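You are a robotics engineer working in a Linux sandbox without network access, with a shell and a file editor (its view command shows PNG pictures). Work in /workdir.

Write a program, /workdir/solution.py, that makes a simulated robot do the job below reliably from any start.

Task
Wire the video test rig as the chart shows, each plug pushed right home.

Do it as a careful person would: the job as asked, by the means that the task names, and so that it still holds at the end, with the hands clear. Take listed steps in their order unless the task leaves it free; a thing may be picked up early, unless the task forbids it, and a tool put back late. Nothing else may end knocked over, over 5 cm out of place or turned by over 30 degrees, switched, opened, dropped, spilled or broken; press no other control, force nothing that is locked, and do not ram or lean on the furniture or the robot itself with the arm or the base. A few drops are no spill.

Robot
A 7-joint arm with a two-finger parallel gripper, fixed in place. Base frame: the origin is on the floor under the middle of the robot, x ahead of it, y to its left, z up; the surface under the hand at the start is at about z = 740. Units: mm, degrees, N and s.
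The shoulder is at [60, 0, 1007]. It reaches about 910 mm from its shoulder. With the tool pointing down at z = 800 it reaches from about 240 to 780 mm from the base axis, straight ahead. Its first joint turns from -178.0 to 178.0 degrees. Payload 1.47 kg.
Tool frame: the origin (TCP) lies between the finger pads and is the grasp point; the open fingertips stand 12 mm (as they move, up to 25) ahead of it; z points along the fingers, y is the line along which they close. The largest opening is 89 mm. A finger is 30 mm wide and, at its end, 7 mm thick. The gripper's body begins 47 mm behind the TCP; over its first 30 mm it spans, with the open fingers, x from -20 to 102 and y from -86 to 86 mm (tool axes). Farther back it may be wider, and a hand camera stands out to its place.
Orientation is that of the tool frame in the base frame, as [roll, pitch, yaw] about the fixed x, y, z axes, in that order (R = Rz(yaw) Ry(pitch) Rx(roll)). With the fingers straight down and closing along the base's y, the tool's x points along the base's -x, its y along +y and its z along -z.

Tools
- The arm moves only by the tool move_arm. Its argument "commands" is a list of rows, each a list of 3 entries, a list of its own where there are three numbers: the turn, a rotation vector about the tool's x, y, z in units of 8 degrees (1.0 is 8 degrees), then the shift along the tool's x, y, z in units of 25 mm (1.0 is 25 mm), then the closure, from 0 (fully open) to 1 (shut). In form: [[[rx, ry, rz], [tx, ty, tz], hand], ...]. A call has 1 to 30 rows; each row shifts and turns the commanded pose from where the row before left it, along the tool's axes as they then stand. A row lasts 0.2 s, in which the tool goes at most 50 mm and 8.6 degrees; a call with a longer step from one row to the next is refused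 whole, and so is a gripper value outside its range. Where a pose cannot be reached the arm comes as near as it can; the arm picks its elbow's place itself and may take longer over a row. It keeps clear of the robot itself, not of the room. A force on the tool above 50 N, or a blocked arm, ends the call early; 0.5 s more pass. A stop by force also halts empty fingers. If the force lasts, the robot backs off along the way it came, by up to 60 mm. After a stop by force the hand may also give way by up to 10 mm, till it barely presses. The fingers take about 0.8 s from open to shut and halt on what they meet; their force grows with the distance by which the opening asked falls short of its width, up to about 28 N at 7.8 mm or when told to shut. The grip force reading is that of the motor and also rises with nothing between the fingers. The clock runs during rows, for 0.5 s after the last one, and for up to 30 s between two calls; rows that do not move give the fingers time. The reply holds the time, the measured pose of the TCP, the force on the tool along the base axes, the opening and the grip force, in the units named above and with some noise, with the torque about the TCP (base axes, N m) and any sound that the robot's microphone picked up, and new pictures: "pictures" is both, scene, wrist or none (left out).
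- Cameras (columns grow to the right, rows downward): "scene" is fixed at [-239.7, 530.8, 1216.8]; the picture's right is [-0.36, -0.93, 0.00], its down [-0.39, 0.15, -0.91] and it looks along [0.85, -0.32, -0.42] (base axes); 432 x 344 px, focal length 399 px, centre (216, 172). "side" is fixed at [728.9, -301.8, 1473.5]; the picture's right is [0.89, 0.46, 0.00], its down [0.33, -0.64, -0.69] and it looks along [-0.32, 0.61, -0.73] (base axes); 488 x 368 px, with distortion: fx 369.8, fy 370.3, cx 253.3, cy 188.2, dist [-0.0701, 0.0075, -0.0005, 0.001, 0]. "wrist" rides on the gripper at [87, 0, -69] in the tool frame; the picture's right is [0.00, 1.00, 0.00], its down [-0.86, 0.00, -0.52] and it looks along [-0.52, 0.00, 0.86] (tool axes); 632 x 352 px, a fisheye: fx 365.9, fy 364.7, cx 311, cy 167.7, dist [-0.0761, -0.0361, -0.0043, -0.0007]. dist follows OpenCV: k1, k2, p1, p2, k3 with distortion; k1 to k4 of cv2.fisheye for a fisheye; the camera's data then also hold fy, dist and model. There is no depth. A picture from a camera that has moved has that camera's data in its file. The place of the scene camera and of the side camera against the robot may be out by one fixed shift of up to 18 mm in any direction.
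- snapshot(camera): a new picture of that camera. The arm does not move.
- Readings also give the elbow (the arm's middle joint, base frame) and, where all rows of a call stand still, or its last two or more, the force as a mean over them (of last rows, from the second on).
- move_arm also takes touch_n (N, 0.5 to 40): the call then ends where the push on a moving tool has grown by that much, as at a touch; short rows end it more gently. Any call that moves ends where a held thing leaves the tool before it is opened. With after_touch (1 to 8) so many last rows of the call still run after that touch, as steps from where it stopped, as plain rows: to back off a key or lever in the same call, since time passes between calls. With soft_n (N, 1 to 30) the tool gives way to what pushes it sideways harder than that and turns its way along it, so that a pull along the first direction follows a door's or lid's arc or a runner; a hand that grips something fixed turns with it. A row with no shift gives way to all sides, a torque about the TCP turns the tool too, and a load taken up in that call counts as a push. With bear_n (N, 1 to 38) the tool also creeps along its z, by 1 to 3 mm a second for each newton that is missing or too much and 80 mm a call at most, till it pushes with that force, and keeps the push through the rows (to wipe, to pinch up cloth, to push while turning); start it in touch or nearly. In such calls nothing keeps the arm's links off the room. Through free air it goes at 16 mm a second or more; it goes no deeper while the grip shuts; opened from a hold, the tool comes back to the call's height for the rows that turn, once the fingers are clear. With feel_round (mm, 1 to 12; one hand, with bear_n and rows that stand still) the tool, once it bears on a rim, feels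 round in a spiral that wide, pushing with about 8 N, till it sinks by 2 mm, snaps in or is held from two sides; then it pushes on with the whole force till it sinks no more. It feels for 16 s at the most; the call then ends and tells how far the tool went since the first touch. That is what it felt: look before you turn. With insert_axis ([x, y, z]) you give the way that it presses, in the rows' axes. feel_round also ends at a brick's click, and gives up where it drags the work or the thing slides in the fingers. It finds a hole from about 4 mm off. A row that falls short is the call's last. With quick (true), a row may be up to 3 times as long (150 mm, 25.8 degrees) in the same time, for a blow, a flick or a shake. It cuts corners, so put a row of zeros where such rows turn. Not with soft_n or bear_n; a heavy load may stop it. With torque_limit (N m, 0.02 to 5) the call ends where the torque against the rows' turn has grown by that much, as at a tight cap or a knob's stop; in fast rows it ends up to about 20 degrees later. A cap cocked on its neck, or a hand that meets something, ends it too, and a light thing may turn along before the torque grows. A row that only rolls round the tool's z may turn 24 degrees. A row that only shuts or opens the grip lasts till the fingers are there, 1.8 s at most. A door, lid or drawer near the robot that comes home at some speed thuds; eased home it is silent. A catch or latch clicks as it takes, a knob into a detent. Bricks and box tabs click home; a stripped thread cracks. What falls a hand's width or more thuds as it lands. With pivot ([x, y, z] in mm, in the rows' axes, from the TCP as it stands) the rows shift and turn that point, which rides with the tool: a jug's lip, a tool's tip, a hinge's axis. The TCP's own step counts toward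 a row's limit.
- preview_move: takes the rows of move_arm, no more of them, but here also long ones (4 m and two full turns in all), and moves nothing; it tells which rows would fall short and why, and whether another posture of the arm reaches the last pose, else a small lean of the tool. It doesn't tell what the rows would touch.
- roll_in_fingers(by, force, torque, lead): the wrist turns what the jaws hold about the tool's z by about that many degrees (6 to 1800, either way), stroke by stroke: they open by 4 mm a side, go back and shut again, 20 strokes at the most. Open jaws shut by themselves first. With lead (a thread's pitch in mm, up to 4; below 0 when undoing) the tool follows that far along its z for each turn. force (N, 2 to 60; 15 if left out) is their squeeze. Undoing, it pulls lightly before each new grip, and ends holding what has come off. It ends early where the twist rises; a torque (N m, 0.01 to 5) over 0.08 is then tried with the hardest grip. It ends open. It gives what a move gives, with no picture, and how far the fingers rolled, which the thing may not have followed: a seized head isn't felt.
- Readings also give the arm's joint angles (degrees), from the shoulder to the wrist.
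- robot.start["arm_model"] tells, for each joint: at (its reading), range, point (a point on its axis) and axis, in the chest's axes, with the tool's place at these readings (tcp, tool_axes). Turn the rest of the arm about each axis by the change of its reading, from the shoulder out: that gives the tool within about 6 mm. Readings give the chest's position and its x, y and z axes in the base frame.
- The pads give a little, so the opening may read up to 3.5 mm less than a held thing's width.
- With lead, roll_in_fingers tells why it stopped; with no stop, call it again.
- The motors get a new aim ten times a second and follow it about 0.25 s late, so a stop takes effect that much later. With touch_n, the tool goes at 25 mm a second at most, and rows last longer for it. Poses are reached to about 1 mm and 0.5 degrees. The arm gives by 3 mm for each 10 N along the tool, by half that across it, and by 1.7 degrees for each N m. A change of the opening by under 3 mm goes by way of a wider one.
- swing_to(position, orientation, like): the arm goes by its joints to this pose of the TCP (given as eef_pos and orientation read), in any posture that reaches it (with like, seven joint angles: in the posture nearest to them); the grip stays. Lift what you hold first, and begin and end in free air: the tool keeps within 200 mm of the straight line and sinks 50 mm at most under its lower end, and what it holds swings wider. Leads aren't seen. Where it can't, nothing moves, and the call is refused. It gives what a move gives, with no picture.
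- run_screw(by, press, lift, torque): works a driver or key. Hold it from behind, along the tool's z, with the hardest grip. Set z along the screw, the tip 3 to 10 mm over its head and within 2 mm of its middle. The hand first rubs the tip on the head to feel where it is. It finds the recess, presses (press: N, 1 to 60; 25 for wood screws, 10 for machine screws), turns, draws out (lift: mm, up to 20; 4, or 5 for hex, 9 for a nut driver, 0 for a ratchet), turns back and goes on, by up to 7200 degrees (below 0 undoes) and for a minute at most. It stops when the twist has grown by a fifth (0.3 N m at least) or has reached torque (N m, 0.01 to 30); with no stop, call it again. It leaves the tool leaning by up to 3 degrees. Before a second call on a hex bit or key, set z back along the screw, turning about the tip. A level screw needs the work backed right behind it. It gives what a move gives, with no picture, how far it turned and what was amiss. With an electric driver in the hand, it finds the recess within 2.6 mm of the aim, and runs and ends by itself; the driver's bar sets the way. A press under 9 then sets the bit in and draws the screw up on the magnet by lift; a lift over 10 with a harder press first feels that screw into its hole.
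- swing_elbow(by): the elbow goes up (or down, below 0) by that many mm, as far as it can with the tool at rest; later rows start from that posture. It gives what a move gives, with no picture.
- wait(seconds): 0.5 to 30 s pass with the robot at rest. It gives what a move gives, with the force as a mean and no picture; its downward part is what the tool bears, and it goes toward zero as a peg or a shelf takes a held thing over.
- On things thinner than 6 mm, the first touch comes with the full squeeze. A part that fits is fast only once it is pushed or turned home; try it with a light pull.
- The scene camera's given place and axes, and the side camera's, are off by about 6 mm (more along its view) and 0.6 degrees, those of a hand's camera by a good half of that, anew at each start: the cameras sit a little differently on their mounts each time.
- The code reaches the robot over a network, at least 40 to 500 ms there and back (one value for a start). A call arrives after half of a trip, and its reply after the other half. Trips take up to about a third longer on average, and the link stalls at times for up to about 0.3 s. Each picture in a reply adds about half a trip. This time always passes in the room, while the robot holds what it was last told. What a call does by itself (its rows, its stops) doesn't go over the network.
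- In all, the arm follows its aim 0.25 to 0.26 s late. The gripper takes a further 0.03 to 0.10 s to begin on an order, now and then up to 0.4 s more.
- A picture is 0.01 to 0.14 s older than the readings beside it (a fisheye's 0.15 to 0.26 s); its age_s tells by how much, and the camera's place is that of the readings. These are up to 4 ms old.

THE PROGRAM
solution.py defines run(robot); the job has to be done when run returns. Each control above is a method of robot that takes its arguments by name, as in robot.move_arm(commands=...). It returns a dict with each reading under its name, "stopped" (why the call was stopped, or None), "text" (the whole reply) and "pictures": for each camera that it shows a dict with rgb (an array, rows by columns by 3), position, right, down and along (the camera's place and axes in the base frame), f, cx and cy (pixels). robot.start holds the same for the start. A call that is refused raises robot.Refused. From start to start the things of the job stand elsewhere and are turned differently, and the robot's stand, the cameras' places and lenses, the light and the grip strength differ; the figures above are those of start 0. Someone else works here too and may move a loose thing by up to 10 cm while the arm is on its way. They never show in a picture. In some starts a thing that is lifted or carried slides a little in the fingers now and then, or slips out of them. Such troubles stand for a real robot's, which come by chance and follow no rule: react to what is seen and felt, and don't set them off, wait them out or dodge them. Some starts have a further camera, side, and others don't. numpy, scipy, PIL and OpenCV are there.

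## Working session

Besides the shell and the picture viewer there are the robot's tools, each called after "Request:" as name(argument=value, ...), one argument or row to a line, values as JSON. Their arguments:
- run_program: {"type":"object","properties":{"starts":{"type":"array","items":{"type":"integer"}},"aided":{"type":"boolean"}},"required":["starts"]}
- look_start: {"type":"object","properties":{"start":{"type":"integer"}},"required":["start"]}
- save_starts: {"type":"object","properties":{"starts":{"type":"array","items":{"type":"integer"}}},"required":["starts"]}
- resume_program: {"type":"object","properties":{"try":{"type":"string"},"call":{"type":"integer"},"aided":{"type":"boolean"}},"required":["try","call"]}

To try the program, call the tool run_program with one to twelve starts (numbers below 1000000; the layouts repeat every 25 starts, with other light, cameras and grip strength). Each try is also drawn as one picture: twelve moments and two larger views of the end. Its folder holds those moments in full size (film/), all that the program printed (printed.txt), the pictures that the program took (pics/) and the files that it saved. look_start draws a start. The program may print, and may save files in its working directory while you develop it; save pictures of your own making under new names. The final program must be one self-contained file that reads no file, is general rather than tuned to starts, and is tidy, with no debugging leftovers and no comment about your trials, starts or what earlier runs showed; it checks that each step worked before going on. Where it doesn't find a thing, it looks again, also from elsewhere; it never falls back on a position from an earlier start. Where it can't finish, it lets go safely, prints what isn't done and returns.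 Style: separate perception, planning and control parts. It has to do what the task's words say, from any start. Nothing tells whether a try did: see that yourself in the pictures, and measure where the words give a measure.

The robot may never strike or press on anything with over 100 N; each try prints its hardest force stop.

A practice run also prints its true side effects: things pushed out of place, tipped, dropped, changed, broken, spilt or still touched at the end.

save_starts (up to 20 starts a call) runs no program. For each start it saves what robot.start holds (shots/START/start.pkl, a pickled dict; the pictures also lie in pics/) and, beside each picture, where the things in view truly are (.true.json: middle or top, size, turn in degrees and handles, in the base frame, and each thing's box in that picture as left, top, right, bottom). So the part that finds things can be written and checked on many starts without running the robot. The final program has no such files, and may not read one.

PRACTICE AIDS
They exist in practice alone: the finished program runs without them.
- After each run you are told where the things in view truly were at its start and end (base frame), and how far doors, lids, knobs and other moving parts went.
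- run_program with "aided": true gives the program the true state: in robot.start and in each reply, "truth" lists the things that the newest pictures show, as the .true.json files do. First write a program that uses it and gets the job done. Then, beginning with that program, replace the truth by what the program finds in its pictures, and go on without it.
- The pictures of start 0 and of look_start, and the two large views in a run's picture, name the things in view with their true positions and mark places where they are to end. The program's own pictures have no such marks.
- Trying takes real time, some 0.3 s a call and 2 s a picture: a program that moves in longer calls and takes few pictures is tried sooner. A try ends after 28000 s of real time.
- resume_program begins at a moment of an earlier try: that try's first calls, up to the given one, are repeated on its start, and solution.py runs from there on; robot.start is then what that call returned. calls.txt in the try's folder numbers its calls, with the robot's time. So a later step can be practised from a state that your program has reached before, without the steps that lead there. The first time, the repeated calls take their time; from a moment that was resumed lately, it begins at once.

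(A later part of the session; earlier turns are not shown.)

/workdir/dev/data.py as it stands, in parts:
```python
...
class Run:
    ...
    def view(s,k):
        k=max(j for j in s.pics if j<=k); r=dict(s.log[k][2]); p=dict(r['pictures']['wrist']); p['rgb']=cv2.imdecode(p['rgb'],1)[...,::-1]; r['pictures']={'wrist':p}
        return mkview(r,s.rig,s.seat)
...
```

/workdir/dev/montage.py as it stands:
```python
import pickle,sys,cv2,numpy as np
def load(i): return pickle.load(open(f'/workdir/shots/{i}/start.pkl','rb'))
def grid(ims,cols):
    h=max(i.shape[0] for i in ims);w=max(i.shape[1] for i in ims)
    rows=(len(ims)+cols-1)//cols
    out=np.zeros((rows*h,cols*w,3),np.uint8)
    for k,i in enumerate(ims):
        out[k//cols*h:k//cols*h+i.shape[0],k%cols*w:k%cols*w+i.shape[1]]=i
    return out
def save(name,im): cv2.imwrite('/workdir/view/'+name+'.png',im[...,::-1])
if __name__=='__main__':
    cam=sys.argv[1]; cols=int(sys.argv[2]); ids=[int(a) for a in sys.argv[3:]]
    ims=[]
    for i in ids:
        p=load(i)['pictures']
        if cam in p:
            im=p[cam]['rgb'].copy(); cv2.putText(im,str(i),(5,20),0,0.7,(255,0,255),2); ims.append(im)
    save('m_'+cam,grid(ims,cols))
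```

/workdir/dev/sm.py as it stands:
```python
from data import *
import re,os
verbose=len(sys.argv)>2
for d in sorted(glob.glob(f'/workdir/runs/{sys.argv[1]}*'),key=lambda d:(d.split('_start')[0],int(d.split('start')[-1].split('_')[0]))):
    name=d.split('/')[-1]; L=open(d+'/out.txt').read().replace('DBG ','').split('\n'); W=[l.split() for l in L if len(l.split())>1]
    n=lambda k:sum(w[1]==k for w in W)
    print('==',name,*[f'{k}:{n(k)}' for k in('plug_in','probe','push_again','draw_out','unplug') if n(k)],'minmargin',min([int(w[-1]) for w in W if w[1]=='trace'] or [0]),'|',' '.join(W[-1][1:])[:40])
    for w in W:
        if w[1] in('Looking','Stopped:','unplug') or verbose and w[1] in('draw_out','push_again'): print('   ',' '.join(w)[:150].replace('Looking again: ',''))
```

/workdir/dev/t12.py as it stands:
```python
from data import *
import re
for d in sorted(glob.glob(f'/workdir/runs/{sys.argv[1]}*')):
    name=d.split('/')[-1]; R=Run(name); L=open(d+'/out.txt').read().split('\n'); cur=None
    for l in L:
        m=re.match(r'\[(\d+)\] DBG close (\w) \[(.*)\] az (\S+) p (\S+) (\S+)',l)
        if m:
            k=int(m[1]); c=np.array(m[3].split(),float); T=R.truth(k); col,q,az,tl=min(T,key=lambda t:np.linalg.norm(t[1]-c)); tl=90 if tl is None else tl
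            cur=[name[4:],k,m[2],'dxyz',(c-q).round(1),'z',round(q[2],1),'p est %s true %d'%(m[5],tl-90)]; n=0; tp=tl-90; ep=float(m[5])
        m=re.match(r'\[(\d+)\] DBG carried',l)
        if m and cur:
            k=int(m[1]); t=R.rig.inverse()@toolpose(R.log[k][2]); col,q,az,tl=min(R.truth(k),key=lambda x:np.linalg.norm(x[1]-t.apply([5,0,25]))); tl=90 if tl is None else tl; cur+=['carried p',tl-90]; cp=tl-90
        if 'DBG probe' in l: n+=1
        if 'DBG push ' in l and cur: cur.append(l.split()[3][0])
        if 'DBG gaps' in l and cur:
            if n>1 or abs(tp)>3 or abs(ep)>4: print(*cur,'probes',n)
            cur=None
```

```bash
cd /workdir/dev && python3 sm.py 013 v && python3 t12.py 013 && python3 t13.py 013
```

```text
== 013_start114 plug_in:10 probe:10 draw_out:1 minmargin 33 | The rig is wired as the chart shows, wit
    [320] draw_out Y [-102.1 -36.4 7.4] az 144.8 p -3.7
== 013_start115 plug_in:10 probe:10 minmargin 81 | The rig is wired as the chart shows, wit
== 013_start116 plug_in:12 probe:11 draw_out:1 minmargin 80 | The rig is wired as the chart shows, wit
    [338] the fingers stopped 17 mm short of their place.
    [382] draw_out Y [203.1 -46.3 10.2] az 128.7 p -15.4
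== 013_start117 plug_in:10 probe:10 draw_out:1 minmargin 28 | The rig is wired as the chart shows, wit
    [121] draw_out R [ 99.6 -33. 6.5] az 117.4 p 0.0
== 013_start118 plug_in:10 probe:10 push_again:1 minmargin 74 | The rig is wired as the chart shows, wit
    [304] push_again 3
== 013_start119 plug_in:10 probe:11 draw_out:1 minmargin 65 | The rig is wired as the chart shows, wit
    [297] draw_out Y [ 20.1 -70.4 9.8] az 132.1 p -13.6
== 013_start120 plug_in:10 probe:10 minmargin 29 | The rig is wired as the chart shows, wit
== 013_start121 plug_in:10 probe:11 minmargin 46 | The rig is wired as the chart shows, wit
== 013_start122 plug_in:10 probe:11 minmargin 33 | The rig is wired as the chart shows, wit
== 013_start123 plug_in:10 probe:11 minmargin 78 | The rig is wired as the chart shows, wit
== 013_start124 plug_in:10 probe:10 minmargin 71 | The rig is wired as the chart shows, wit
start116 407 Y dxyz [-0.  -0.5 -0.1] z 7.7 p est -6.9 true -8 carried p -1 T probes 1
start119 226 R dxyz [-0.5  0.1  0.9] z 5.9 p est 1.4 true 0 carried p -1 T probes 2
start119 326 Y dxyz [-0.2 -0.1  0.4] z 6.9 p est -2.7 true -5 carried p -1 T probes 1
start121 204 R dxyz [-1.   0.   2.3] z 5.8 p est 4.0 true 0 carried p -4 T probes 2
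start122 228 Y dxyz [-0.1 -0.9 -0. ] z 5.8 p est 0.2 true 0 carried p 0 T probes 2
start122 330 Y dxyz [ 0.2 -0.9 -0.6] z 7.8 p est -7.4 true -5 carried p 2 T probes 1
start123 270 R dxyz [-0.3 -0.7  0.4] z 6.1 p est -0.1 true 0 carried p 0 T probes 2
013_start114 [] 1
013_start115 [] 1
013_start116 [] 1
013_start117 [] 1
013_start118 ['slide@73 [ 0.1 -0.4  0.8] 4deg'] 1
013_start119 [] 1
013_start120 ['slide@105 [0.9 0.1 1.2] 4deg'] 1
013_start121 [] 1
013_start122 [] 1
013_start123 [] 1
013_start124 [] 1
```

```bash
cd /workdir/dev && cat ../runs/013_start121/printed.txt | cut -c1-300; ls ../runs/013_start121/film; python3 - <<'E'
from data import *
ims=[]
for name in ('013_start121','013_start119','013_start122'):
    R=Run(name); k=R.surveys[-1][0]; ks=[j for j in R.pics if j<=k][-7:]
    ims+=[R.view(j).rgb.astype(np.uint8) for j in ((ks[0],ks[1]) if '121' in name else (ks[1],ks[2]))]
save('z',mgrid(ims,2))
E
grep -v trace ../runs/013_start116/out.txt | awk -F'[][]' '($2>=325 && $2<=430)' | cut -c1-130 | sed 's/DBG //'
```

```text
The rig is wired as the chart shows, with every plug home.

00_0s.png
01_33s.png
02_56s.png
03_91s.png
04_137s.png
05_201s.png
06_250s.png
07_348s.png
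08_480s.png
09_629s.png
10_700s.png
11_788s.png
[330] gaps 0:0.3 1:0.2 2:0.2 3:0.3 5:-0.1 6:-0.2 7:0.3 8:0.4 9:0.1
[331] plug_in Y [ 230.8 -158.1    7.4] az 98.0 p -3.5 -> 4
[334] close Y [ 230.9 -158.1    6.5] az 98.1 p -2.8 0.97
[334] grasp [0.  1.5 0. ] 21 [16.  0.  0.] 1.8 [0. 0. 0.]
[338] down [-1.66 16.11  4.24] True [-0.35  0.21  1.6 ]
[338] Looking again: the fingers stopped 17 mm short of their place.
[347] gaps 0:0.3 1:0.1 2:0.2 3:0.4 5:0.0 6:0.0 7:0.2 8:0.3 9:-0.1
[348] plug_in Y [ 224.6 -162.3    7.2] az 159.0 p -2.8 -> 4
[351] close Y [ 225.  -162.6    6.2] az 158.6 p -1.4 0.96
[351] grasp [0. 0. 0.] 24 [16.  0.  0.] -0.1 [0. 0. 0.]
[357] down [-0.19  0.21  0.74] False [-2.97  2.4   6.7 ]
[359] hold 13.0 [9.3 9.6] [-2.94 -2.49  7.69]
[363] hold 13.4 [0.7 3. ] [-1.48 -3.41  7.9 ]
[365] carried [ -0.1 -13.9] 12.6 [ 0.16  0.08 -0.37]
[369] probe 0 0 [ 0.11 -3.52  0.3 ] [-0.04 -0.04 -0.2 ] -0.1
[371] push False [189.97   7.44  42.  ] [ 0.64 -0.21 -0.8 ] False 0
[372] pushed 4 -7.5 [189.96   7.37  42.1 ] [-0.18  0.03 -0.22]
[382] gaps 0:0.7 1:0.3 2:0.4 3:0.6 5:0.3 6:0.4 7:0.4 8:0.7 9:0.1
[382] draw_out Y [203.1 -46.3  10.2] az 128.7 p -15.4
[383] tug [-8.51  1.94 21.79] 90 44 [0. 0. 0.] 11.8 [ 193.09 -100.      6.5 ]
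[388] down [-0.45  0.04  0.33] False [-0.42 -0.28 -0.6 ]
[389] pinch 13.3 [-0.6   0.18  1.63] [-0.01  0.18  1.45]
[403] gaps 0:0.8 1:0.5 2:0.6 3:0.2 5:-0.1 6:-0.1 7:0.2 8:0.4 9:0.0
[404] plug_in Y [191.4 -98.9   8.3] az 116.8 p -7.4 -> 4
[407] close Y [192.  -99.2   7.6] az 116.6 p -6.9 0.96
[407] grasp [0. 0. 0.] 24 [0. 0. 0.] 8.3 [0. 0. 0.]
[411] down [-0.05  0.33 -0.46] False [-0.42  0.14 -0.3 ]
[413] hold 12.5 [0.3 0.5] [ 0.3  -0.04 -0.04]
[415] carried [-0.5  0.3] 13.1 [-0.04  0.21 -0.18]
[418] probe 0 0 [ 0.17 -5.49  0.08] [ 0.06 -7.45  2.25] -0.5
[420] push True [190.16  -0.26  40.  ] [ -1.27 -20.08   5.7 ] False 0
[422] pushed 4 0.2 [190.16  -0.31  39.95] [ 0.52 -4.72  1.46]
```

View /workdir/view/z.png

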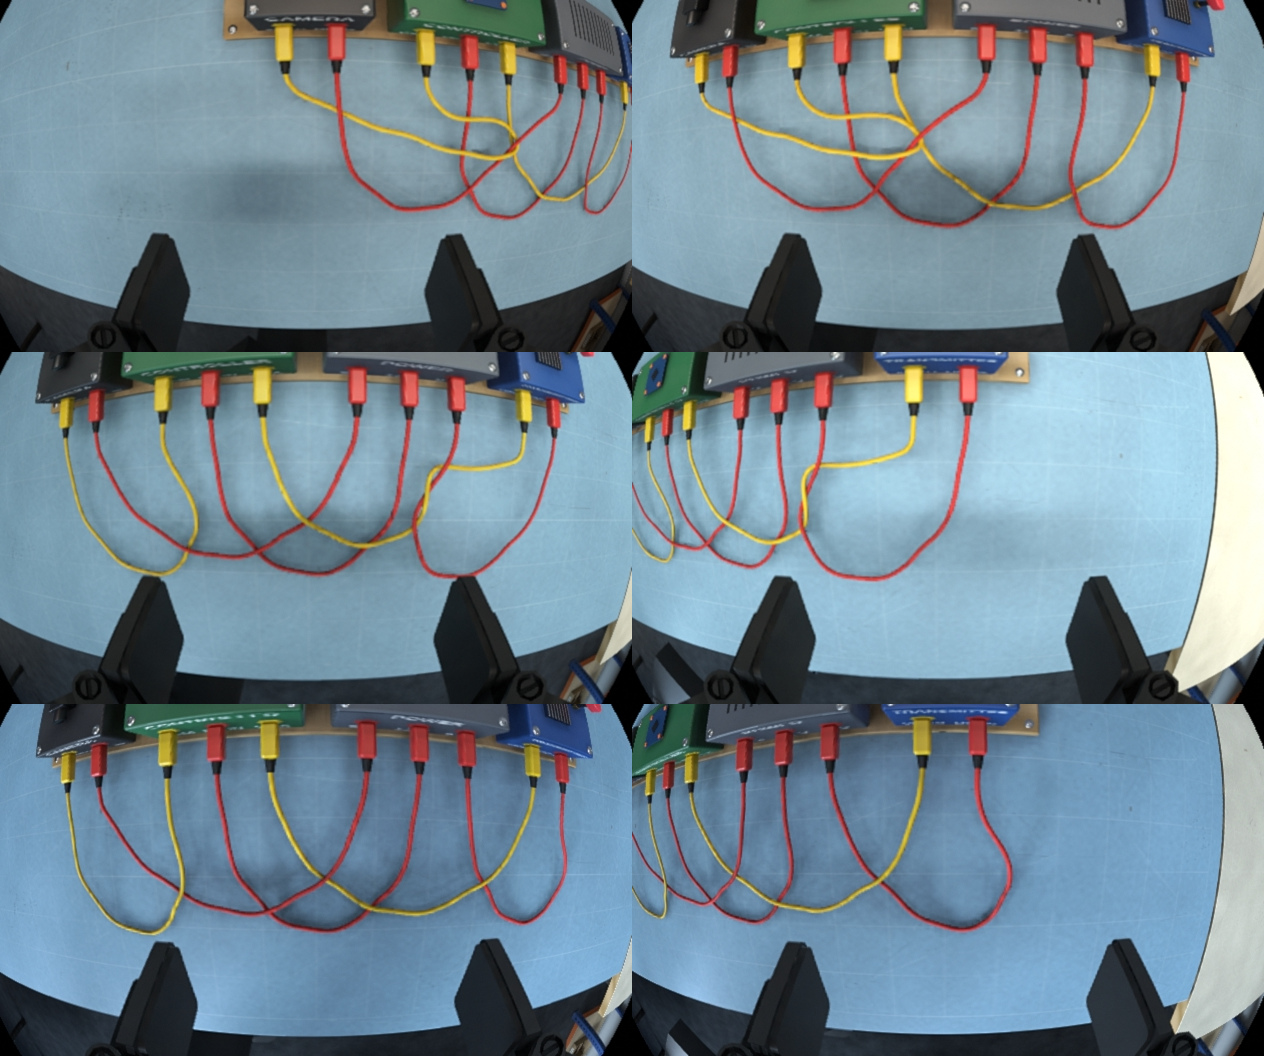

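```bash
cd /workdir && ls && cat build.sh && wc -l src/* && cat src/a_head.py src/b_camera.py
```

```text
__pycache__
build.sh
dev
old
pics
runs
shots
solution.py
src
start0
view
#!/bin/bash
# usage: build.sh final | dev | lib | <task file>
cd /workdir
case "$1" in
 final) cat src/*.py | grep -v DBG | python3 -c "import sys,re; print(re.sub(r'\n{4,}','\n\n\n',sys.stdin.read()).rstrip())" > solution.py;;
 dev) cat src/*.py dev/recorder.py > solution.py;;
 lib) ;;
 *) cat src/*.py "$1" dev/recorder.py > solution.py;;
esac
cat src/*.py > dev/sol.py
python3 -m py_compile solution.py dev/sol.py
  157 src/a_head.py
  274 src/b_camera.py
  298 src/c_bench.py
  203 src/d_plan.py
  309 src/f_control.py
  211 src/g_job.py
 1452 total
"""Wire the video test rig as its chart shows.

The hand camera finds the rig, is calibrated on the sockets and the fingertips,
reads the chart and traces the leads.  The plugs then go in one at a time, in an
order that keeps the cables off the plugs that are still loose, and the bench is
surveyed again after every move.  Units: mm, degrees, N.
"""
import itertools
from collections import Counter
from dataclasses import dataclass, replace
from functools import cache, cached_property

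import cv2
import numpy as np
from scipy import ndimage
from scipy.optimize import least_squares
from scipy.spatial import cKDTree
from scipy.spatial.transform import Rotation

# =============================================================================
# The hardware
# =============================================================================

RED, YELLOW = 0, 1
COLOUR_NAMES = ("red", "yellow")

BENCH_Z = 740.0
SHOULDER = np.array([60.0, 0.0, 1007.0])

# The rig's sockets from left to right: name, colour, place along the front.
SOCKETS = (
    ("CAMERA VIDEO", YELLOW, 0), ("CAMERA DC IN", RED, 40),
    ("CONTROLLER CAM", YELLOW, 110), ("CONTROLLER DC IN", RED, 150), ("CONTROLLER VTX", YELLOW, 190),
    ("POWER 5 V", RED, 260), ("POWER 12 V", RED, 300), ("POWER 9 V", RED, 340),
    ("TRANSMITTER VIDEO", YELLOW, 410), ("TRANSMITTER DC IN", RED, 450),
)
SOCKET_NAMES = [name for name, _, _ in SOCKETS]
SOCKET_COLOURS = np.array([colour for _, colour, _ in SOCKETS])
SOCKET_X = np.array([x for _, _, x in SOCKETS], float)
SOCKET_HEIGHT = 40.0
RING_RADIUS, RING_THICKNESS = 7.5, 0.8
CHART_DOT_HEIGHT = 170.0

PLUG_LENGTH, PLUG_WIDTH = 28.0, 13.0
PIN_LENGTH = (10.0, 14.0)
BOOT_LENGTH = 10.0
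CABLE_RADIUS, CABLE_LENGTH, CABLE_STEP = 2.0, 360.0, 5.0

FULL_OPENING = 89.0
FINGER_HALF_WIDTH, FINGER_THICKNESS = 15.0, 7.0
CAMERA_IN_TOOL = np.array([87.0, 0.0, -69.0])
CAMERA_SQUINT = 31.0


def fingertip_reach(opening):
    """How far the fingertips stand ahead of the TCP; the fingers swing on links."""
    return float(np.interp(opening, [0, 14, 22, 31, 45, 67, 89], [25.3, 25.3, 25.1, 24.6, 23.1, 19.0, 12.0]))


def finger_corners(opening, side):
    """The corners of a wedge that holds the finger on this side (-1 or 1), in the tool's frame."""
    tip = fingertip_reach(opening)
    return np.array([[x, side * (opening / 2 + out), tip - back] for x in (-FINGER_HALF_WIDTH, FINGER_HALF_WIDTH)
                     for out, back in ((0, 0), (FINGER_THICKNESS + 1, 0), (0, 55), (22, 55))])


# =============================================================================
# Geometry
# =============================================================================

UP = np.array([0.0, 0.0, 1.0])


def direction(azimuth, pitch=0.0):
    """Unit vector(s) with this azimuth, raised by pitch."""
    a, p = np.broadcast_arrays(np.radians(azimuth), np.radians(pitch))
    return np.stack([np.cos(a) * np.cos(p), np.sin(a) * np.cos(p), np.sin(p)], -1)


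def azimuth_of(vector):
    return np.degrees(np.arctan2(vector[..., 1], vector[..., 0]))


def wrap(angle):
    return (angle + 180.0) % 360.0 - 180.0


def turn(rotvec):
    return Rotation.from_rotvec(rotvec, degrees=True).as_matrix()


def grid(*axes):
    """All combinations of the axes' values, as an array of points."""
    return np.stack(np.meshgrid(*axes, indexing="ij"), -1).astype(float)


@dataclass
class Pose:
    """A rigid frame: its origin, and its axes as columns."""
    origin: np.ndarray
    axes: np.ndarray

    def apply(self, points):
        return np.asarray(points, float) @ self.axes.T + self.origin

    def local(self, points):
        return (np.asarray(points, float) - self.origin) @ self.axes

    def __matmul__(self, other):
        return Pose(self.apply(other.origin), self.axes @ other.axes)

    def inverse(self):
        return Pose(-self.origin @ self.axes, self.axes.T)

    def shifted(self, shift):
        return Pose(self.origin + shift, self.axes)

    def turned(self, rotvec, pivot):
        return Pose(pivot + turn(rotvec) @ (self.origin - pivot), turn(rotvec) @ self.axes)

    @property
    def spin(self):
        return Rotation.from_matrix(self.axes).as_rotvec(degrees=True)


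def nudge(six):
    """The pose given by a shift and a rotation vector."""
    return Pose(np.array(six[:3], float), turn(six[3:]))


def level_pose(x, y, z, yaw):
    return nudge([x, y, z, 0.0, 0.0, yaw])


def tool_axes(azimuth, tilt):
    """Fingers down and leaning towards azimuth by tilt, with the camera on that side."""
    x, z = direction(azimuth, tilt), direction(azimuth, tilt - 90.0)
    return np.column_stack([x, np.cross(z, x), z])


def viewpoint(eye, azimuth, tilt):
    """The tool pose that puts the hand camera at eye."""
    axes = tool_axes(azimuth, tilt)
    return Pose(np.asarray(eye, float) - axes @ CAMERA_IN_TOOL, axes)


# The rig's frame: the origin is on the bench under the first socket, x runs along the
# row of sockets, y into them and z up.  Once the rig is found, all work is done in it.
INWARD = 90.0
SOCKET_PLACES = np.column_stack([SOCKET_X, np.zeros(len(SOCKETS)), np.full(len(SOCKETS), SOCKET_HEIGHT)])

# Boxes (least and greatest corner) round the board, the modules, what sits on them and the antenna.
RIG_BOXES = np.array([[[-48, -12, 0], [498, 90, 14]], [[-24, -2, 0], [476, 75, 78]],
                      [[-10, 12, 0], [476, 62, 106]], [[440, 34, 0], [464, 58, 140]]], float)
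BENCH_EDGE_Y = -295.0


# =============================================================================
# Perception: pictures
# =============================================================================

def ramp(value, low, high):
    return np.clip((value - low) / (high - low), 0.0, 1.0)


class View:
    """A picture with its camera; for the hand camera also the tool's pose and the opening."""

    def __init__(self, picture):
        self.rgb = picture["rgb"].astype(np.float32)
        axes = np.column_stack([picture["right"], picture["down"], picture["along"]])
        self.pose = Pose(np.array(picture["position"], float), Rotation.from_matrix(axes).as_matrix())
        self.focal = np.array([picture["f"], picture.get("fy", picture["f"])])
        self.centre = np.array([picture["cx"], picture["cy"]])
        self.fisheye = picture.get("model") == "fisheye"
        self.distortion = np.array(picture.get("dist", np.zeros(5)), float)
        self.tool = self.opening = None
        self.clear = np.ones(self.rgb.shape[:2], np.float32)

    def mount(self, tool, seat, opening):
        """Put the camera at its seat on the tool, and mark the pixels that the fingers hide."""
        self.pose, self.tool, self.opening = tool @ seat, tool, opening
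        for side in (-1, 1):
            hull = cv2.convexHull(self.pixels(tool.apply(finger_corners(opening, side))).round().astype(np.int32))
            cv2.fillConvexPoly(self.clear, hull, 0.0)

    def hide(self, balls, margin):
        """Mark the pixels that these balls (x, y, z, radius) cover as telling nothing."""
        sizes = (balls[:, 3] + margin) * self.focal[0] / np.linalg.norm(balls[:, :3] - self.pose.origin, axis=1)
        for (column, row), size in zip(self.pixels(balls[:, :3]), sizes):
            cv2.circle(self.clear, (round(column), round(row)), round(size), 0.0, -1)

    def pixels(self, points, pose=None):
        """Where the points lie in the picture (column, row)."""
        x, y, z = np.moveaxis((pose or self.pose).local(points), -1, 0)
        k = self.distortion
        if self.fisheye:
            radius = np.hypot(x, y) + 1e-9
            angle = np.arctan2(radius, z)
            a2 = np.minimum(angle * angle, 1.3)
            scale = angle * (1 + a2 * (k[0] + a2 * (k[1] + a2 * (k[2] + a2 * k[3])))) / radius
            x, y = x * scale, y * scale
        else:
            x, y = x / np.maximum(z, 1.0), y / np.maximum(z, 1.0)
            r2 = np.minimum(x * x + y * y, 2.0)
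            scale = 1 + r2 * (k[0] + r2 * (k[1] + r2 * k[4]))
            x, y = x * scale, y * scale
        return np.stack([x, y], -1) * self.focal + self.centre

    @staticmethod
    def at(image, pixels):
        """The image's values at these pixels; zero outside it."""
        flat = pixels.reshape(-1, 2).astype(np.float32)
        padded = np.pad(flat, ((0, -len(flat) % 1024), (0, 0))).reshape(-1, 1024, 2)
        values = cv2.remap(image, padded, None, cv2.INTER_LINEAR)
        return values.reshape(-1, *image.shape[2:])[:len(flat)].reshape(pixels.shape[:-1] + image.shape[2:])

    def sample(self, image, points):
        return self.at(image, self.pixels(points))

    @cached_property
    def paint(self):
        """Per pixel, how surely it shows red and how surely yellow plastic (0 to 1)."""
        light = self.rgb.sum(-1, keepdims=True)
        r, g, b = np.moveaxis(self.rgb / np.maximum(light, 0.7 * float(np.percentile(light, 65))), -1, 0)
        red = ramp(r - np.maximum(g, b), 0.02, 0.18) * ramp((r - g) - 1.5 * (g - b), 0.0, 0.08)
        yellow = ramp(np.minimum(r, g) - b, 0.02, 0.16) * ramp((g - b) - 1.7 * (r - g), 0.0, 0.06)
        return np.stack([red, yellow], -1)

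    @cached_property
    def black(self):
        """Per pixel, how surely it shows something black, like a plug's boot (0 to 1)."""
        light = self.rgb.max(-1)
        return 1 - ramp(light / np.percentile(light, 65), 0.35, 0.65).astype(np.float32)


# =============================================================================
# Perception: the rig and the hand camera's seat
# =============================================================================

def likely_bearing(views):
    """The azimuth, from the shoulder, in which the bench shows the most red and yellow."""
    bearings = np.arange(-120.0, 120.0, 0.4)
    places = np.arange(350.0, 800.0, 4.0)[:, None] * direction(bearings)[:, None] + [*SHOULDER[:2], BENCH_Z + 5]
    paint = sum(view.sample(view.paint, places).sum((1, 2)) for view in views)
    return float(bearings[ndimage.gaussian_filter1d(paint, 50, mode="constant").argmax()])


def socket_contrast(view):
    """Per pixel, how much redder and how much yellower than grey it is."""
    r, g, b = np.moveaxis(view.rgb, -1, 0)
    return np.stack([r - g, (r + g) / 2 - b], -1) / np.percentile(view.rgb.mean(-1), 75)


def find_dot_row(view, height, scales):
    """Ten dots at this height, spaced and coloured like the sockets at a scale within these limits, or None."""
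    contrast = cv2.GaussianBlur(socket_contrast(view), (0, 0), 1.2)
    steps = np.arange(-500, 501, 2.0)
    plane = grid(steps + view.pose.origin[0], steps + view.pose.origin[1], [height])[:, :, 0]
    yellow = view.sample(contrast[..., YELLOW] - contrast[..., RED], plane)
    spots = cv2.GaussianBlur(yellow, (0, 0), 2.0) - cv2.GaussianBlur(yellow, (0, 0), 6.0)
    peaks = (spots == ndimage.maximum_filter(spots, 11)) & (spots > 0.1) & (yellow > 0.05)
    peaks = plane[peaks][np.argsort(-spots[peaks])[:30]]
    own = np.eye(2)[SOCKET_COLOURS]

    def dots_shown(dots):
        aside = (dots[1] - dots[0]) * 0.43
        on, left, right = ((view.sample(contrast, dots + shift) * own).sum(-1) for shift in (0, -aside, aside))
        return ramp(on - np.maximum(left, right), 0.03, 0.25).sum() + 0.1 * on.sum()

    guesses = []
    for first, last in itertools.combinations(SOCKET_X[SOCKET_COLOURS == YELLOW], 2):
        for a, b in itertools.permutations(peaks, 2):
            left_to_right = np.cross(b - a, a - view.pose.origin)[2] > 0
            if last - first > 150 and left_to_right and scales[0] < np.linalg.norm(b - a) / (last - first) < scales[1]:
                guesses.append(a + np.outer((SOCKET_X - first) / (last - first), b - a))
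    best = max(guesses, key=dots_shown, default=None)
    return best if best is not None and dots_shown(best) > 6.0 else None


def row_frame(dots):
    """The level frame whose origin is the middle of a row of dots and whose x runs along it."""
    return level_pose(*dots.mean(0), azimuth_of(dots[-1] - dots[0]))


def find_rig(view):
    """The rig's rough pose from a picture of its sockets, or None."""
    dots = find_dot_row(view, BENCH_Z + SOCKET_HEIGHT, (0.94, 1.06))
    return None if dots is None else row_frame(dots) @ level_pose(*-SOCKET_PLACES.mean(0), 0.0)


def socket_rings(view, rig, seat):
    """The pixels of the middles of the socket rings that the view shows, by socket."""
    cell = 0.25
    steps = np.arange(-18, 18.1, cell)
    patch = grid(steps, [0], steps)[:, 0]
    radius = np.linalg.norm(patch, axis=-1)[26:-26, 26:-26]
    template = ramp(RING_RADIUS - radius, -0.8, 0.8) * (0.3 + 0.7 * ramp(radius, 1.5, 3.5))
    contrast = socket_contrast(view)
    found = {}
    for socket, place in enumerate(SOCKET_PLACES):
        pixels = view.pixels(rig.apply(place + patch), view.tool @ seat)
        sight = place - rig.local(view.pose.origin)
        if sight[1] < -0.3 * sight[2] or view.at(view.clear, pixels[26:-26, 26:-26]).min() < 0.99:
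            continue
        face = view.at(contrast, pixels)[..., SOCKET_COLOURS[socket]]
        match = cv2.matchTemplate(face, template.astype(np.float32), cv2.TM_CCOEFF_NORMED)
        i, j = np.unravel_index(match.argmax(), match.shape)
        if match[i, j] > 0.7 and 0 < min(i, j) and max(i, j) < len(match) - 1:
            found[socket] = pixels[i + len(template) // 2, j + len(template) // 2]
    return found


def fingertip_outline(opening):
    """Points on the fingertips' outline and the outward direction at each, in the tool's frame."""
    bevel = 1.6
    tip, outer = fingertip_reach(opening), opening / 2 + FINGER_THICKNESS + 0.5
    points, normals = [], []
    for side in (-1, 1):
        for inset in (1.2, 2.0, 2.8, 3.6):
            points.append([FINGER_HALF_WIDTH - bevel, side * (outer - inset), tip])
            normals.append([0.8, 0, 0.6])
        for back in (2, 5, 8, 11):
            points.append([FINGER_HALF_WIDTH, side * outer, tip - back])
            normals.append([0, side, 0])
    return np.array(points), np.array(normals, float)


def fingertip_edges(view):
    """The fingertips' outline as the view shows it: points, their pixels and the edges' normals."""
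    points, normals = fingertip_outline(view.opening)
    along = np.where(normals[:, 1:2] == 0, [0, 1, 0], [0, 0, 1])
    pixels, outside, onward = (view.pixels(view.tool.apply(points + d)) for d in (0, normals, along))
    across = (onward - pixels)[:, ::-1] * [1, -1]
    across *= (np.sign((across * (outside - pixels)).sum(1)) / np.linalg.norm(across, axis=1))[:, None]
    light = view.rgb.mean(-1)
    soft = np.log(cv2.GaussianBlur(light, (0, 0), 1.0) + 10)
    shifts = grid(np.arange(-30, 31), np.arange(-30, 31)).reshape(-1, 1, 2)
    for finger in (points[:, 1] < 0, points[:, 1] > 0):
        trial = pixels[finger] + shifts
        step = view.at(soft, trial + 2 * across[finger]) - view.at(soft, trial - 2 * across[finger])
        pixels[finger] += shifts[(step.mean(1) + step.min(1)).argmax(), 0]
    offsets = np.arange(-4, 4.1, 0.25)
    profiles = view.at(light, pixels[:, None] + offsets[:, None] * across[:, None])
    dark, bright = profiles[:, :3].mean(1), profiles[:, -3:].mean(1)
    inside = (profiles < ((dark + bright) / 2)[:, None]).mean(1)
    pixels += ((inside - 0.5) * 0.25 * len(offsets))[:, None] * across
    good = bright > 1.4 * dark + 5
    return view.tool.apply(points[good]), pixels[good], across[good]


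def fit_rig(rig, seat, sightings, edges):
    """Fit the rig's pose and the hand camera's seat to socket rings and fingertip edges."""
    def fitted(x):
        return rig @ level_pose(*x[:4]), seat @ nudge(x[4:10])

    def ring_errors(x):
        new_rig, new_seat = fitted(x)
        return np.concatenate([
            (view.pixels(new_rig.apply(SOCKET_PLACES[list(rings)]), view.tool.shifted(wobble) @ new_seat)
             - np.array(list(rings.values()))).ravel()
            for (view, rings), wobble in zip(sightings, x[10:].reshape(-1, 3))])

    def errors(x):
        new_rig, new_seat = fitted(x)
        fingers = [((view.pixels(points, view.tool @ new_seat) - pixels) * across).sum(1) / 3.0
                   for view, points, pixels, across in edges]
        priors = [x[4:7] / 5.0, x[7:10] / 0.5, x[10:] / 0.2, [(new_rig.origin[2] - BENCH_Z) / 0.4]]
        return np.concatenate([ring_errors(x) / 0.3, *fingers, *priors])

    x = least_squares(errors, np.zeros(10 + 3 * len(sightings)), loss="soft_l1", f_scale=2.0).x
    return *fitted(x), float(np.median(np.abs(ring_errors(x))))


def calibrate(rig, given_seat, views):
    """The rig's exact pose, the hand camera's true seat on the tool and the typical misfit in pixels.

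    The rough pose of the rig has to come from the first view.
    """
    edges = [(view, *fingertip_edges(view)) for view in views[:2]]
    seat, misfit = given_seat, np.inf
    for count in (1, len(views), len(views)):
        sightings = [(view, socket_rings(view, rig, seat)) for view in views[:count]]
        if not sightings[0][1]:
            return rig, seat, np.inf
        rig, seat, misfit = fit_rig(rig, given_seat, [sighting for sighting in sightings if sighting[1]], edges)
    return rig, seat, misfit


# =============================================================================
# Perception: the chart
# =============================================================================

def pairings(items):
    """All ways of splitting the items into pairs."""
    if not items:
        yield []
    for mate in items[1:]:
        for rest in pairings([item for item in items[1:] if item != mate]):
            yield [(items[0], mate)] + rest


def read_chart(view):
    """The pairs of sockets that the chart joins, or None if the view does not show them all.

    The chart draws the sockets as a row of dots; each line runs down from one, across, and up to another.
    """
    dots = find_dot_row(view, CHART_DOT_HEIGHT, (0.6, 1.0))
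    if dots is None:
        return None
    row = row_frame(dots)
    places = row.local(dots)[:, 0]
    columns = np.round(places - places[0]).astype(int)
    sheet = grid(places[0] + np.arange(columns[-1] + 1), [0], -np.arange(8, 200))[:, 0]
    ink = ramp(cv2.dilate(view.paint, np.ones((5, 5))), 0.1, 0.4)
    reds, yellows = (np.flatnonzero(SOCKET_COLOURS == colour).tolist() for colour in (RED, YELLOW))
    readings = []
    for lean in range(0, 70, 2):
        blank = 1 - view.sample(ink, (row @ nudge([0, 0, 0, -lean, 0, 0])).apply(sheet))
        down, across = np.cumsum(blank[columns], 1), np.cumsum(blank, 0)[columns]

        def gaps(a, b):
            return (down[a] + down[b] + across[b] - across[a])[:, SOCKET_COLOURS[a]].min()

        for red, yellow in itertools.product(pairings(reds), pairings(yellows)):
            readings.append((sum(gaps(*pair) for pair in red + yellow), sorted(red + yellow)))
    missing, wiring = min(readings)
    runner_up = min(gap for gap, other in readings if other != wiring)
    return wiring if missing < 60 and runner_up > missing + 15 else None
```

```bash
cd /workdir && cat src/c_bench.py
```

```text
# =============================================================================
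# Perception: plugs and leads
# =============================================================================

@dataclass(eq=False)
class Plug:
    """A plug: the middle of its body, the way its pin points, and the socket that it is in, if any."""
    colour: int
    centre: np.ndarray
    azimuth: float
    pitch: float = 0.0
    socket: int = None

    @property
    def heading(self):
        return direction(self.azimuth, self.pitch)

    @property
    def pose(self):
        return Pose(self.centre, tool_axes(self.azimuth, self.pitch) * [1, -1, -1])

    @property
    def nose(self):
        return self.centre + PLUG_LENGTH / 2 * self.heading

    @property
    def tip(self):
        return self.nose + PIN_LENGTH[self.colour] * self.heading

    @property
    def tail(self):
        return self.centre - (PLUG_LENGTH / 2 + BOOT_LENGTH) * self.heading

    def placed(self, pose):
        """The same plug at another pose."""
        heading = pose.axes[:, 0]
        return Plug(self.colour, pose.origin, azimuth_of(heading), np.degrees(np.arcsin(heading[2])))


@dataclass(eq=False)
class Lead:
    """Two plugs and points along the cable from the first to the second."""
    plugs: tuple
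    cable: np.ndarray

    def cable_from(self, plug):
        return self.cable if plug is self.plugs[0] else self.cable[::-1]

    def mate_of(self, plug):
        return self.plugs[plug is self.plugs[0]]


def seated_plug(socket, gap=0.0):
    """A plug in line with this socket, so far from being home."""
    return Plug(SOCKET_COLOURS[socket], SOCKET_PLACES[socket] - [0, PLUG_LENGTH / 2 + gap, 0], INWARD, socket=socket)


def cable_balls(cable):
    """A cable as balls (x, y, z, radius); what is seen close to the bench lies on it."""
    points = np.concatenate([cable, (cable[1:] + cable[:-1]) / 2])
    heights = np.where(points[:, 2] < 2.2 * CABLE_RADIUS, CABLE_RADIUS, points[:, 2])
    return np.column_stack([points[:, :2], heights, np.full(len(points), CABLE_RADIUS)])


def plug_balls(*plugs):
    """Plugs with their boots and pins as balls (x, y, z, radius)."""
    return np.array([[*(plug.centre + along * plug.heading), 7.0 if abs(along) < 11 else 3.0] for plug in plugs
                     for along in np.arange(-22, PLUG_LENGTH / 2 + PIN_LENGTH[plug.colour] - 1, 2)]).reshape(-1, 4)


class BenchMap:
    """What several views agree on at each point over the bench: red, yellow, black."""

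    LOW, CELL, SHAPE = np.array([-240.0, -426.0, -7.0]), np.array([1.5, 1.5, 4.5]), (624, 288, 20)
    BLACK = 2

    def __init__(self, views):
        self.views = views
        coarse = 6
        rows, columns = (np.arange(-1, n // coarse + 1) * coarse + (coarse - 1) / 2 for n in self.SHAPE[:2])
        layers = [np.dstack([view.paint, view.black, view.clear]) * view.clear[..., None] for view in views]
        levels = []
        for level in range(self.SHAPE[2]):
            points = self.LOW + self.CELL * grid(rows, columns, [level])[:, :, 0]
            total = 0.0
            for view, layer in zip(views, layers):
                nearness = (300.0 / np.linalg.norm(points - view.pose.origin, axis=-1)) ** 3
                fine = cv2.resize(np.dstack([view.pixels(points), nearness]).astype(np.float32), None,
                                  fx=coarse, fy=coarse)[coarse:-coarse, coarse:-coarse]
                total = total + cv2.remap(layer, fine[..., :2], None, cv2.INTER_LINEAR) * fine[..., 2:]
            levels.append(total)
        totals = np.moveaxis(np.stack(levels, 2), -1, 0)
        self.shares = totals[:3] / (totals[3] + 1e-3)
        self.unseen = (totals[3] < 0.02).astype(np.float32)

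    def sample(self, volume, points):
        cells = np.moveaxis((points - self.LOW) / self.CELL, -1, 0)
        return ndimage.map_coordinates(volume, cells, order=1)

    def plug_likeness(self, colour, centres, headings):
        """How well plugs at these places would explain the map; 1 at best."""
        sides = np.cross(UP, headings)

        def share(channel, along, across):
            offsets = grid(along, across).reshape(-1, 2, *[1] * centres.ndim)
            points = centres + offsets[:, 0] * headings + offsets[:, 1] * sides
            return self.sample(self.shares[channel], points).mean(0)

        body = share(colour, np.linspace(-12, 12, 7), [-4.5, 0, 4.5])
        around = (2 * share(colour, [-10, 0, 10], [-9, 9]) + share(colour, [-17, 17], [-5, 5])) / 3
        boot = share(self.BLACK, [-17, -19.5, -22], [-1, 1])
        off_bench = share(self.BLACK, [-20, 0], [-14, 14])
        return 0.7 * body + 0.3 * boot - 0.3 * around - 0.5 * off_bench


def plug_guesses(bench, colour):
    """Rough poses of the plugs of one colour with their likeness, the likeliest first."""
    thick = ndimage.uniform_filter(bench.shares[colour], (7, 7, 1))
    thick += 0.1 * ndimage.uniform_filter(bench.shares[colour], (13, 13, 3))
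    spots = bench.LOW + bench.CELL * np.argwhere((thick > 0.7) & (thick == ndimage.maximum_filter(thick, (7, 7, 9))))
    azimuths, pitches, along, across = np.moveaxis(
        grid(np.arange(-180, 180, 7.5), [-25, 0, 25], np.arange(-10, 11, 2), [-2, 0, 2]).reshape(-1, 4), -1, 0)
    headings = direction(azimuths, pitches)
    guesses = []
    for spot in spots:
        centres = spot + along[:, None] * headings + across[:, None] * np.cross(UP, headings)
        likeness = bench.plug_likeness(colour, centres, headings) - 0.001 * np.abs(pitches)
        best = likeness.argmax()
        # A plug that is neither on the bench nor level with the sockets is more likely a trick of perspective.
        afloat = np.interp(spot[2], [15, 24, 31, 36, 46, 60], [0, 0.08, 0.08, 0, 0, 0.25])
        guesses.append((likeness[best] - afloat, Plug(colour, centres[best], azimuths[best], pitches[best])))
    return sorted(guesses, key=lambda guess: -guess[0])


def bevelled_box(size, bevel):
    signs = grid([-1, 1], [-1, 1], [-1, 1]).reshape(-1, 1, 3)
    return (signs * (np.array(size) / 2 - bevel * (1 - np.eye(3)))).reshape(-1, 3)


# The part of a plug's body that shows its colour: the lowest strip is lost in shadow.
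SHADED_STRIP = 2.2
BODY_CORNERS = bevelled_box([PLUG_LENGTH, PLUG_WIDTH, PLUG_WIDTH - SHADED_STRIP], 2.0) + SHADED_STRIP / 2 * UP


def outside_by(corners, pixels):
    """How far the pixels lie outside the convex outline of the corners; negative within it."""
    hull = corners[cv2.convexHull(corners.astype(np.float32), returnPoints=False)[:, 0]]
    normals = (np.roll(hull, -1, 0) - hull)[:, ::-1] * [1, -1]
    normals /= np.linalg.norm(normals, axis=1, keepdims=True) + 1e-9
    return (pixels @ normals.T - (hull * normals).sum(1)).max(1)


def fit_plug(plug, views, doubt):
    """Fit a plug's outline to the views; doubt is how far its x, y, z, azimuth and pitch may be out.

    Gives the fitted plug and the share of its outline that shows its colour.
    """
    def moved(x):
        return replace(plug, centre=plug.centre + x[:3], azimuth=plug.azimuth + x[3], pitch=plug.pitch + x[4])

    patches = []
    for view in views:
        corners = view.pixels(plug.pose.apply(BODY_CORNERS))
        margin = 4.0 * view.focal[0] / np.linalg.norm(plug.centre - view.pose.origin)
        low, high = np.floor(corners.min(0) - margin), corners.max(0) + margin
        pixels = grid(np.arange(low[0], high[0]), np.arange(low[1], high[1])).reshape(-1, 2)
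        pixels = pixels[(outside_by(corners, pixels) < margin) & (view.at(view.clear, pixels) > 0.5)]
        if len(pixels):
            patches.append((view, pixels, view.at(view.paint, pixels)[:, plug.colour]))
    if not patches:
        return plug, 0.0
    seen = np.concatenate([paint for _, _, paint in patches])

    def drawn(x):
        # Blur and shade make the outline seem a little fatter (x[5]) or longer (x[6]) than it is.
        corners = moved(x).pose.apply(BODY_CORNERS * [1 + x[6] / PLUG_LENGTH, 1, 1])
        outside = np.concatenate([outside_by(view.pixels(corners), pixels) for view, pixels, _ in patches])
        return 0.5 - 0.5 * np.tanh((outside - x[5]) / 0.8)

    scale = np.array([*doubt, 0.5, 1.0])
    x = least_squares(lambda x: np.concatenate([(drawn(x) - seen) / 0.7, x / scale]), np.zeros(7),
                      x_scale=scale, ftol=1e-4, max_nfev=20).x
    return moved(x), float(np.average(seen, weights=drawn(x) + 1e-9))


def rested(plug):
    """A loose plug as it must lie, with one or both ends on the bench unless it is clearly higher."""
    pitch = plug.pitch if abs(plug.pitch) > 2.5 and plug.centre[2] > PLUG_WIDTH / 2 else 0.0
    height = PLUG_WIDTH / 2 + PLUG_LENGTH / 2 * abs(np.sin(np.radians(pitch)))
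    if plug.centre[2] > height + 1.5:
        height = plug.centre[2]
    return replace(plug, centre=np.array([*plug.centre[:2], height]), pitch=pitch)


def end_shifts(view, plug):
    """How far the rear and the front edge of a plug's body are seen ahead of where they should be."""
    shifts = np.arange(-13, 13, 0.1)
    tint = socket_contrast(view)[..., plug.colour] / np.sqrt(view.rgb.mean(-1) + 5)
    found = []
    for end in (-1, 1):
        points = plug.pose.apply(grid(end * PLUG_LENGTH / 2 + shifts, np.arange(-4, 4.1, 0.5), [4.0]))
        slope = ndimage.gaussian_filter1d(view.sample(tint, points).mean((1, 2)), 7, order=1)
        found.append(shifts[(-end * slope).argmax()])
    return np.array(found)


def seating_gap(views, socket):
    """How far the plug in a socket stands out, from the view that is most nearly above it."""
    plug = seated_plug(socket)
    above = min(views, key=lambda view: np.linalg.norm((view.pose.origin - plug.centre) * [1, 2, 0]))
    return -end_shifts(above, plug)[0] - RING_THICKNESS


def find_plugs(bench, colour):
    """The plugs of one colour that the map shows, loose or in sockets."""
    plugs = []
    for likeness, guess in plug_guesses(bench, colour):
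        known = any((np.abs(plug.pose.local(guess.centre)) < [20, 9, 20]).all() for plug in plugs)
        if likeness < 0.47 or known or len(plugs) == (SOCKET_COLOURS == colour).sum():
            continue
        plug, _ = fit_plug(guess, bench.views, (4, 4, 6, 10, 15))
        inside = np.flatnonzero((np.abs(plug.nose - SOCKET_PLACES) < [5, PIN_LENGTH[colour], 7]).all(1))
        plugs.append(replace(plug, socket=int(inside[0])) if len(inside) else rested(plug))
    return plugs


def follow_cable(evidence, bench, plug, steps):
    """The likeliest courses of a plug's cable over so many steps: their points and their costs."""
    bends = grid(np.arange(-30, 31, 6), [-12, 0, 12]).reshape(-1, 2)
    stiffness = (bends[:, 0] / 28) ** 2 + (bends[:, 1] / 50) ** 2
    paths, angles, costs = plug.tail[None, None], np.array([[plug.azimuth + 180, -plug.pitch]]), np.zeros(1)
    for _ in range(steps):
        angles = (angles[:, None] + bends).reshape(-1, 2)
        angles[:, 1] = np.clip(angles[:, 1], -60, 60)
        parents = np.arange(len(angles)) // len(bends)
        points = paths[parents, -1] + CABLE_STEP * direction(*angles.T)
        costs = (costs[:, None] + stiffness).ravel() + 3 * (1 - bench.sample(evidence, points)) ** 2
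        order = np.argsort(costs)
        cells = np.column_stack([points / [3, 3, 8], angles[:, 0] % 360 / 20])[order] // 1
        keep = order[np.sort(np.unique(cells @ [1e9, 1e6, 1e3, 1], return_index=True)[1])[:400]]
        paths = np.concatenate([paths[parents[keep]], points[keep, None]], 1)
        angles, costs = angles[keep], costs[keep]
    return paths, costs


def trace_cables(bench, plugs):
    """For each two of these plugs of one colour, the cost and the course of the likeliest cable between them."""
    evidence = np.maximum(bench.shares[plugs[0].colour], 0.5 * bench.unseen)
    halves = [follow_cable(evidence, bench, plug, round(CABLE_LENGTH / 2 / CABLE_STEP)) for plug in plugs]
    cables = {}
    for i, j in itertools.combinations(range(len(plugs)), 2):
        (a, cost_a), (b, cost_b) = halves[i], halves[j]
        way_a, way_b = (a[:, None, -1] - a[:, None, -2]) / CABLE_STEP, (b[:, -2] - b[:, -1]) / CABLE_STEP
        gap, way = b[:, -1] - a[:, None, -1], (way_a + way_b) / 2
        along = (gap * way).sum(-1)
        aside = (gap - along[..., None] * way) / [3, 3, 8]
        joint = (along / 7) ** 2 + (aside ** 2).sum(-1) + 3 * ((way_a - way_b) ** 2).sum(-1)
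        costs = cost_a[:, None] + cost_b + np.minimum(joint, 40)
        k, m = np.unravel_index(costs.argmin(), costs.shape)
        cables[i, j] = costs[k, m], np.concatenate([a[k], b[m, -2::-1]])
    return cables


class LeadTracker:
    """Tells which plugs of one colour share a cable, from all surveys so far."""

    def __init__(self, colour):
        self.colour = colour
        self.count = int((SOCKET_COLOURS == colour).sum())
        self.plugs, self.doubts = [], {}

    def note_move(self, plug, moved):
        self.plugs = [moved if known is plug else known for known in self.plugs]

    def _earlier_doubt(self, plugs, pairs):
        """What spoke against these pairs before, given that plugs mostly stay where they are."""
        if not self.plugs:
            return sum(min(0.1 * np.linalg.norm(plugs[i].centre - plugs[j].centre), 12) for i, j in pairs)
        shifts = [[6 * np.log1p(np.linalg.norm(new.centre - old.centre) / 4) for old in self.plugs] for new in plugs]
        return min(sum(row[k] for row, k in zip(shifts, was))
                   + self.doubts[frozenset(frozenset((was[i], was[j])) for i, j in pairs)]
                   for was in itertools.permutations(range(self.count)))

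    def find_leads(self, bench):
        """The leads that the map shows, or None if a plug is missing."""
        plugs = find_plugs(bench, self.colour)
        if len(plugs) < self.count:
            return None
        cables = trace_cables(bench, plugs)
        ranked = sorted((sum(min(cables[pair][0], 60) for pair in pairs) + self._earlier_doubt(plugs, pairs), pairs)
                        for pairs in pairings(list(range(self.count))))
        least, best = ranked[0]
        print("DBG trace", self.colour, [round(cables[p][0]) for p in best], "margin", round(ranked[1][0] - least))
        self.plugs = plugs
        self.doubts = {frozenset(map(frozenset, pairs)): doubt - least for doubt, pairs in ranked}
        return [Lead((plugs[i], plugs[j]), cables[i, j][1]) for i, j in best]
```

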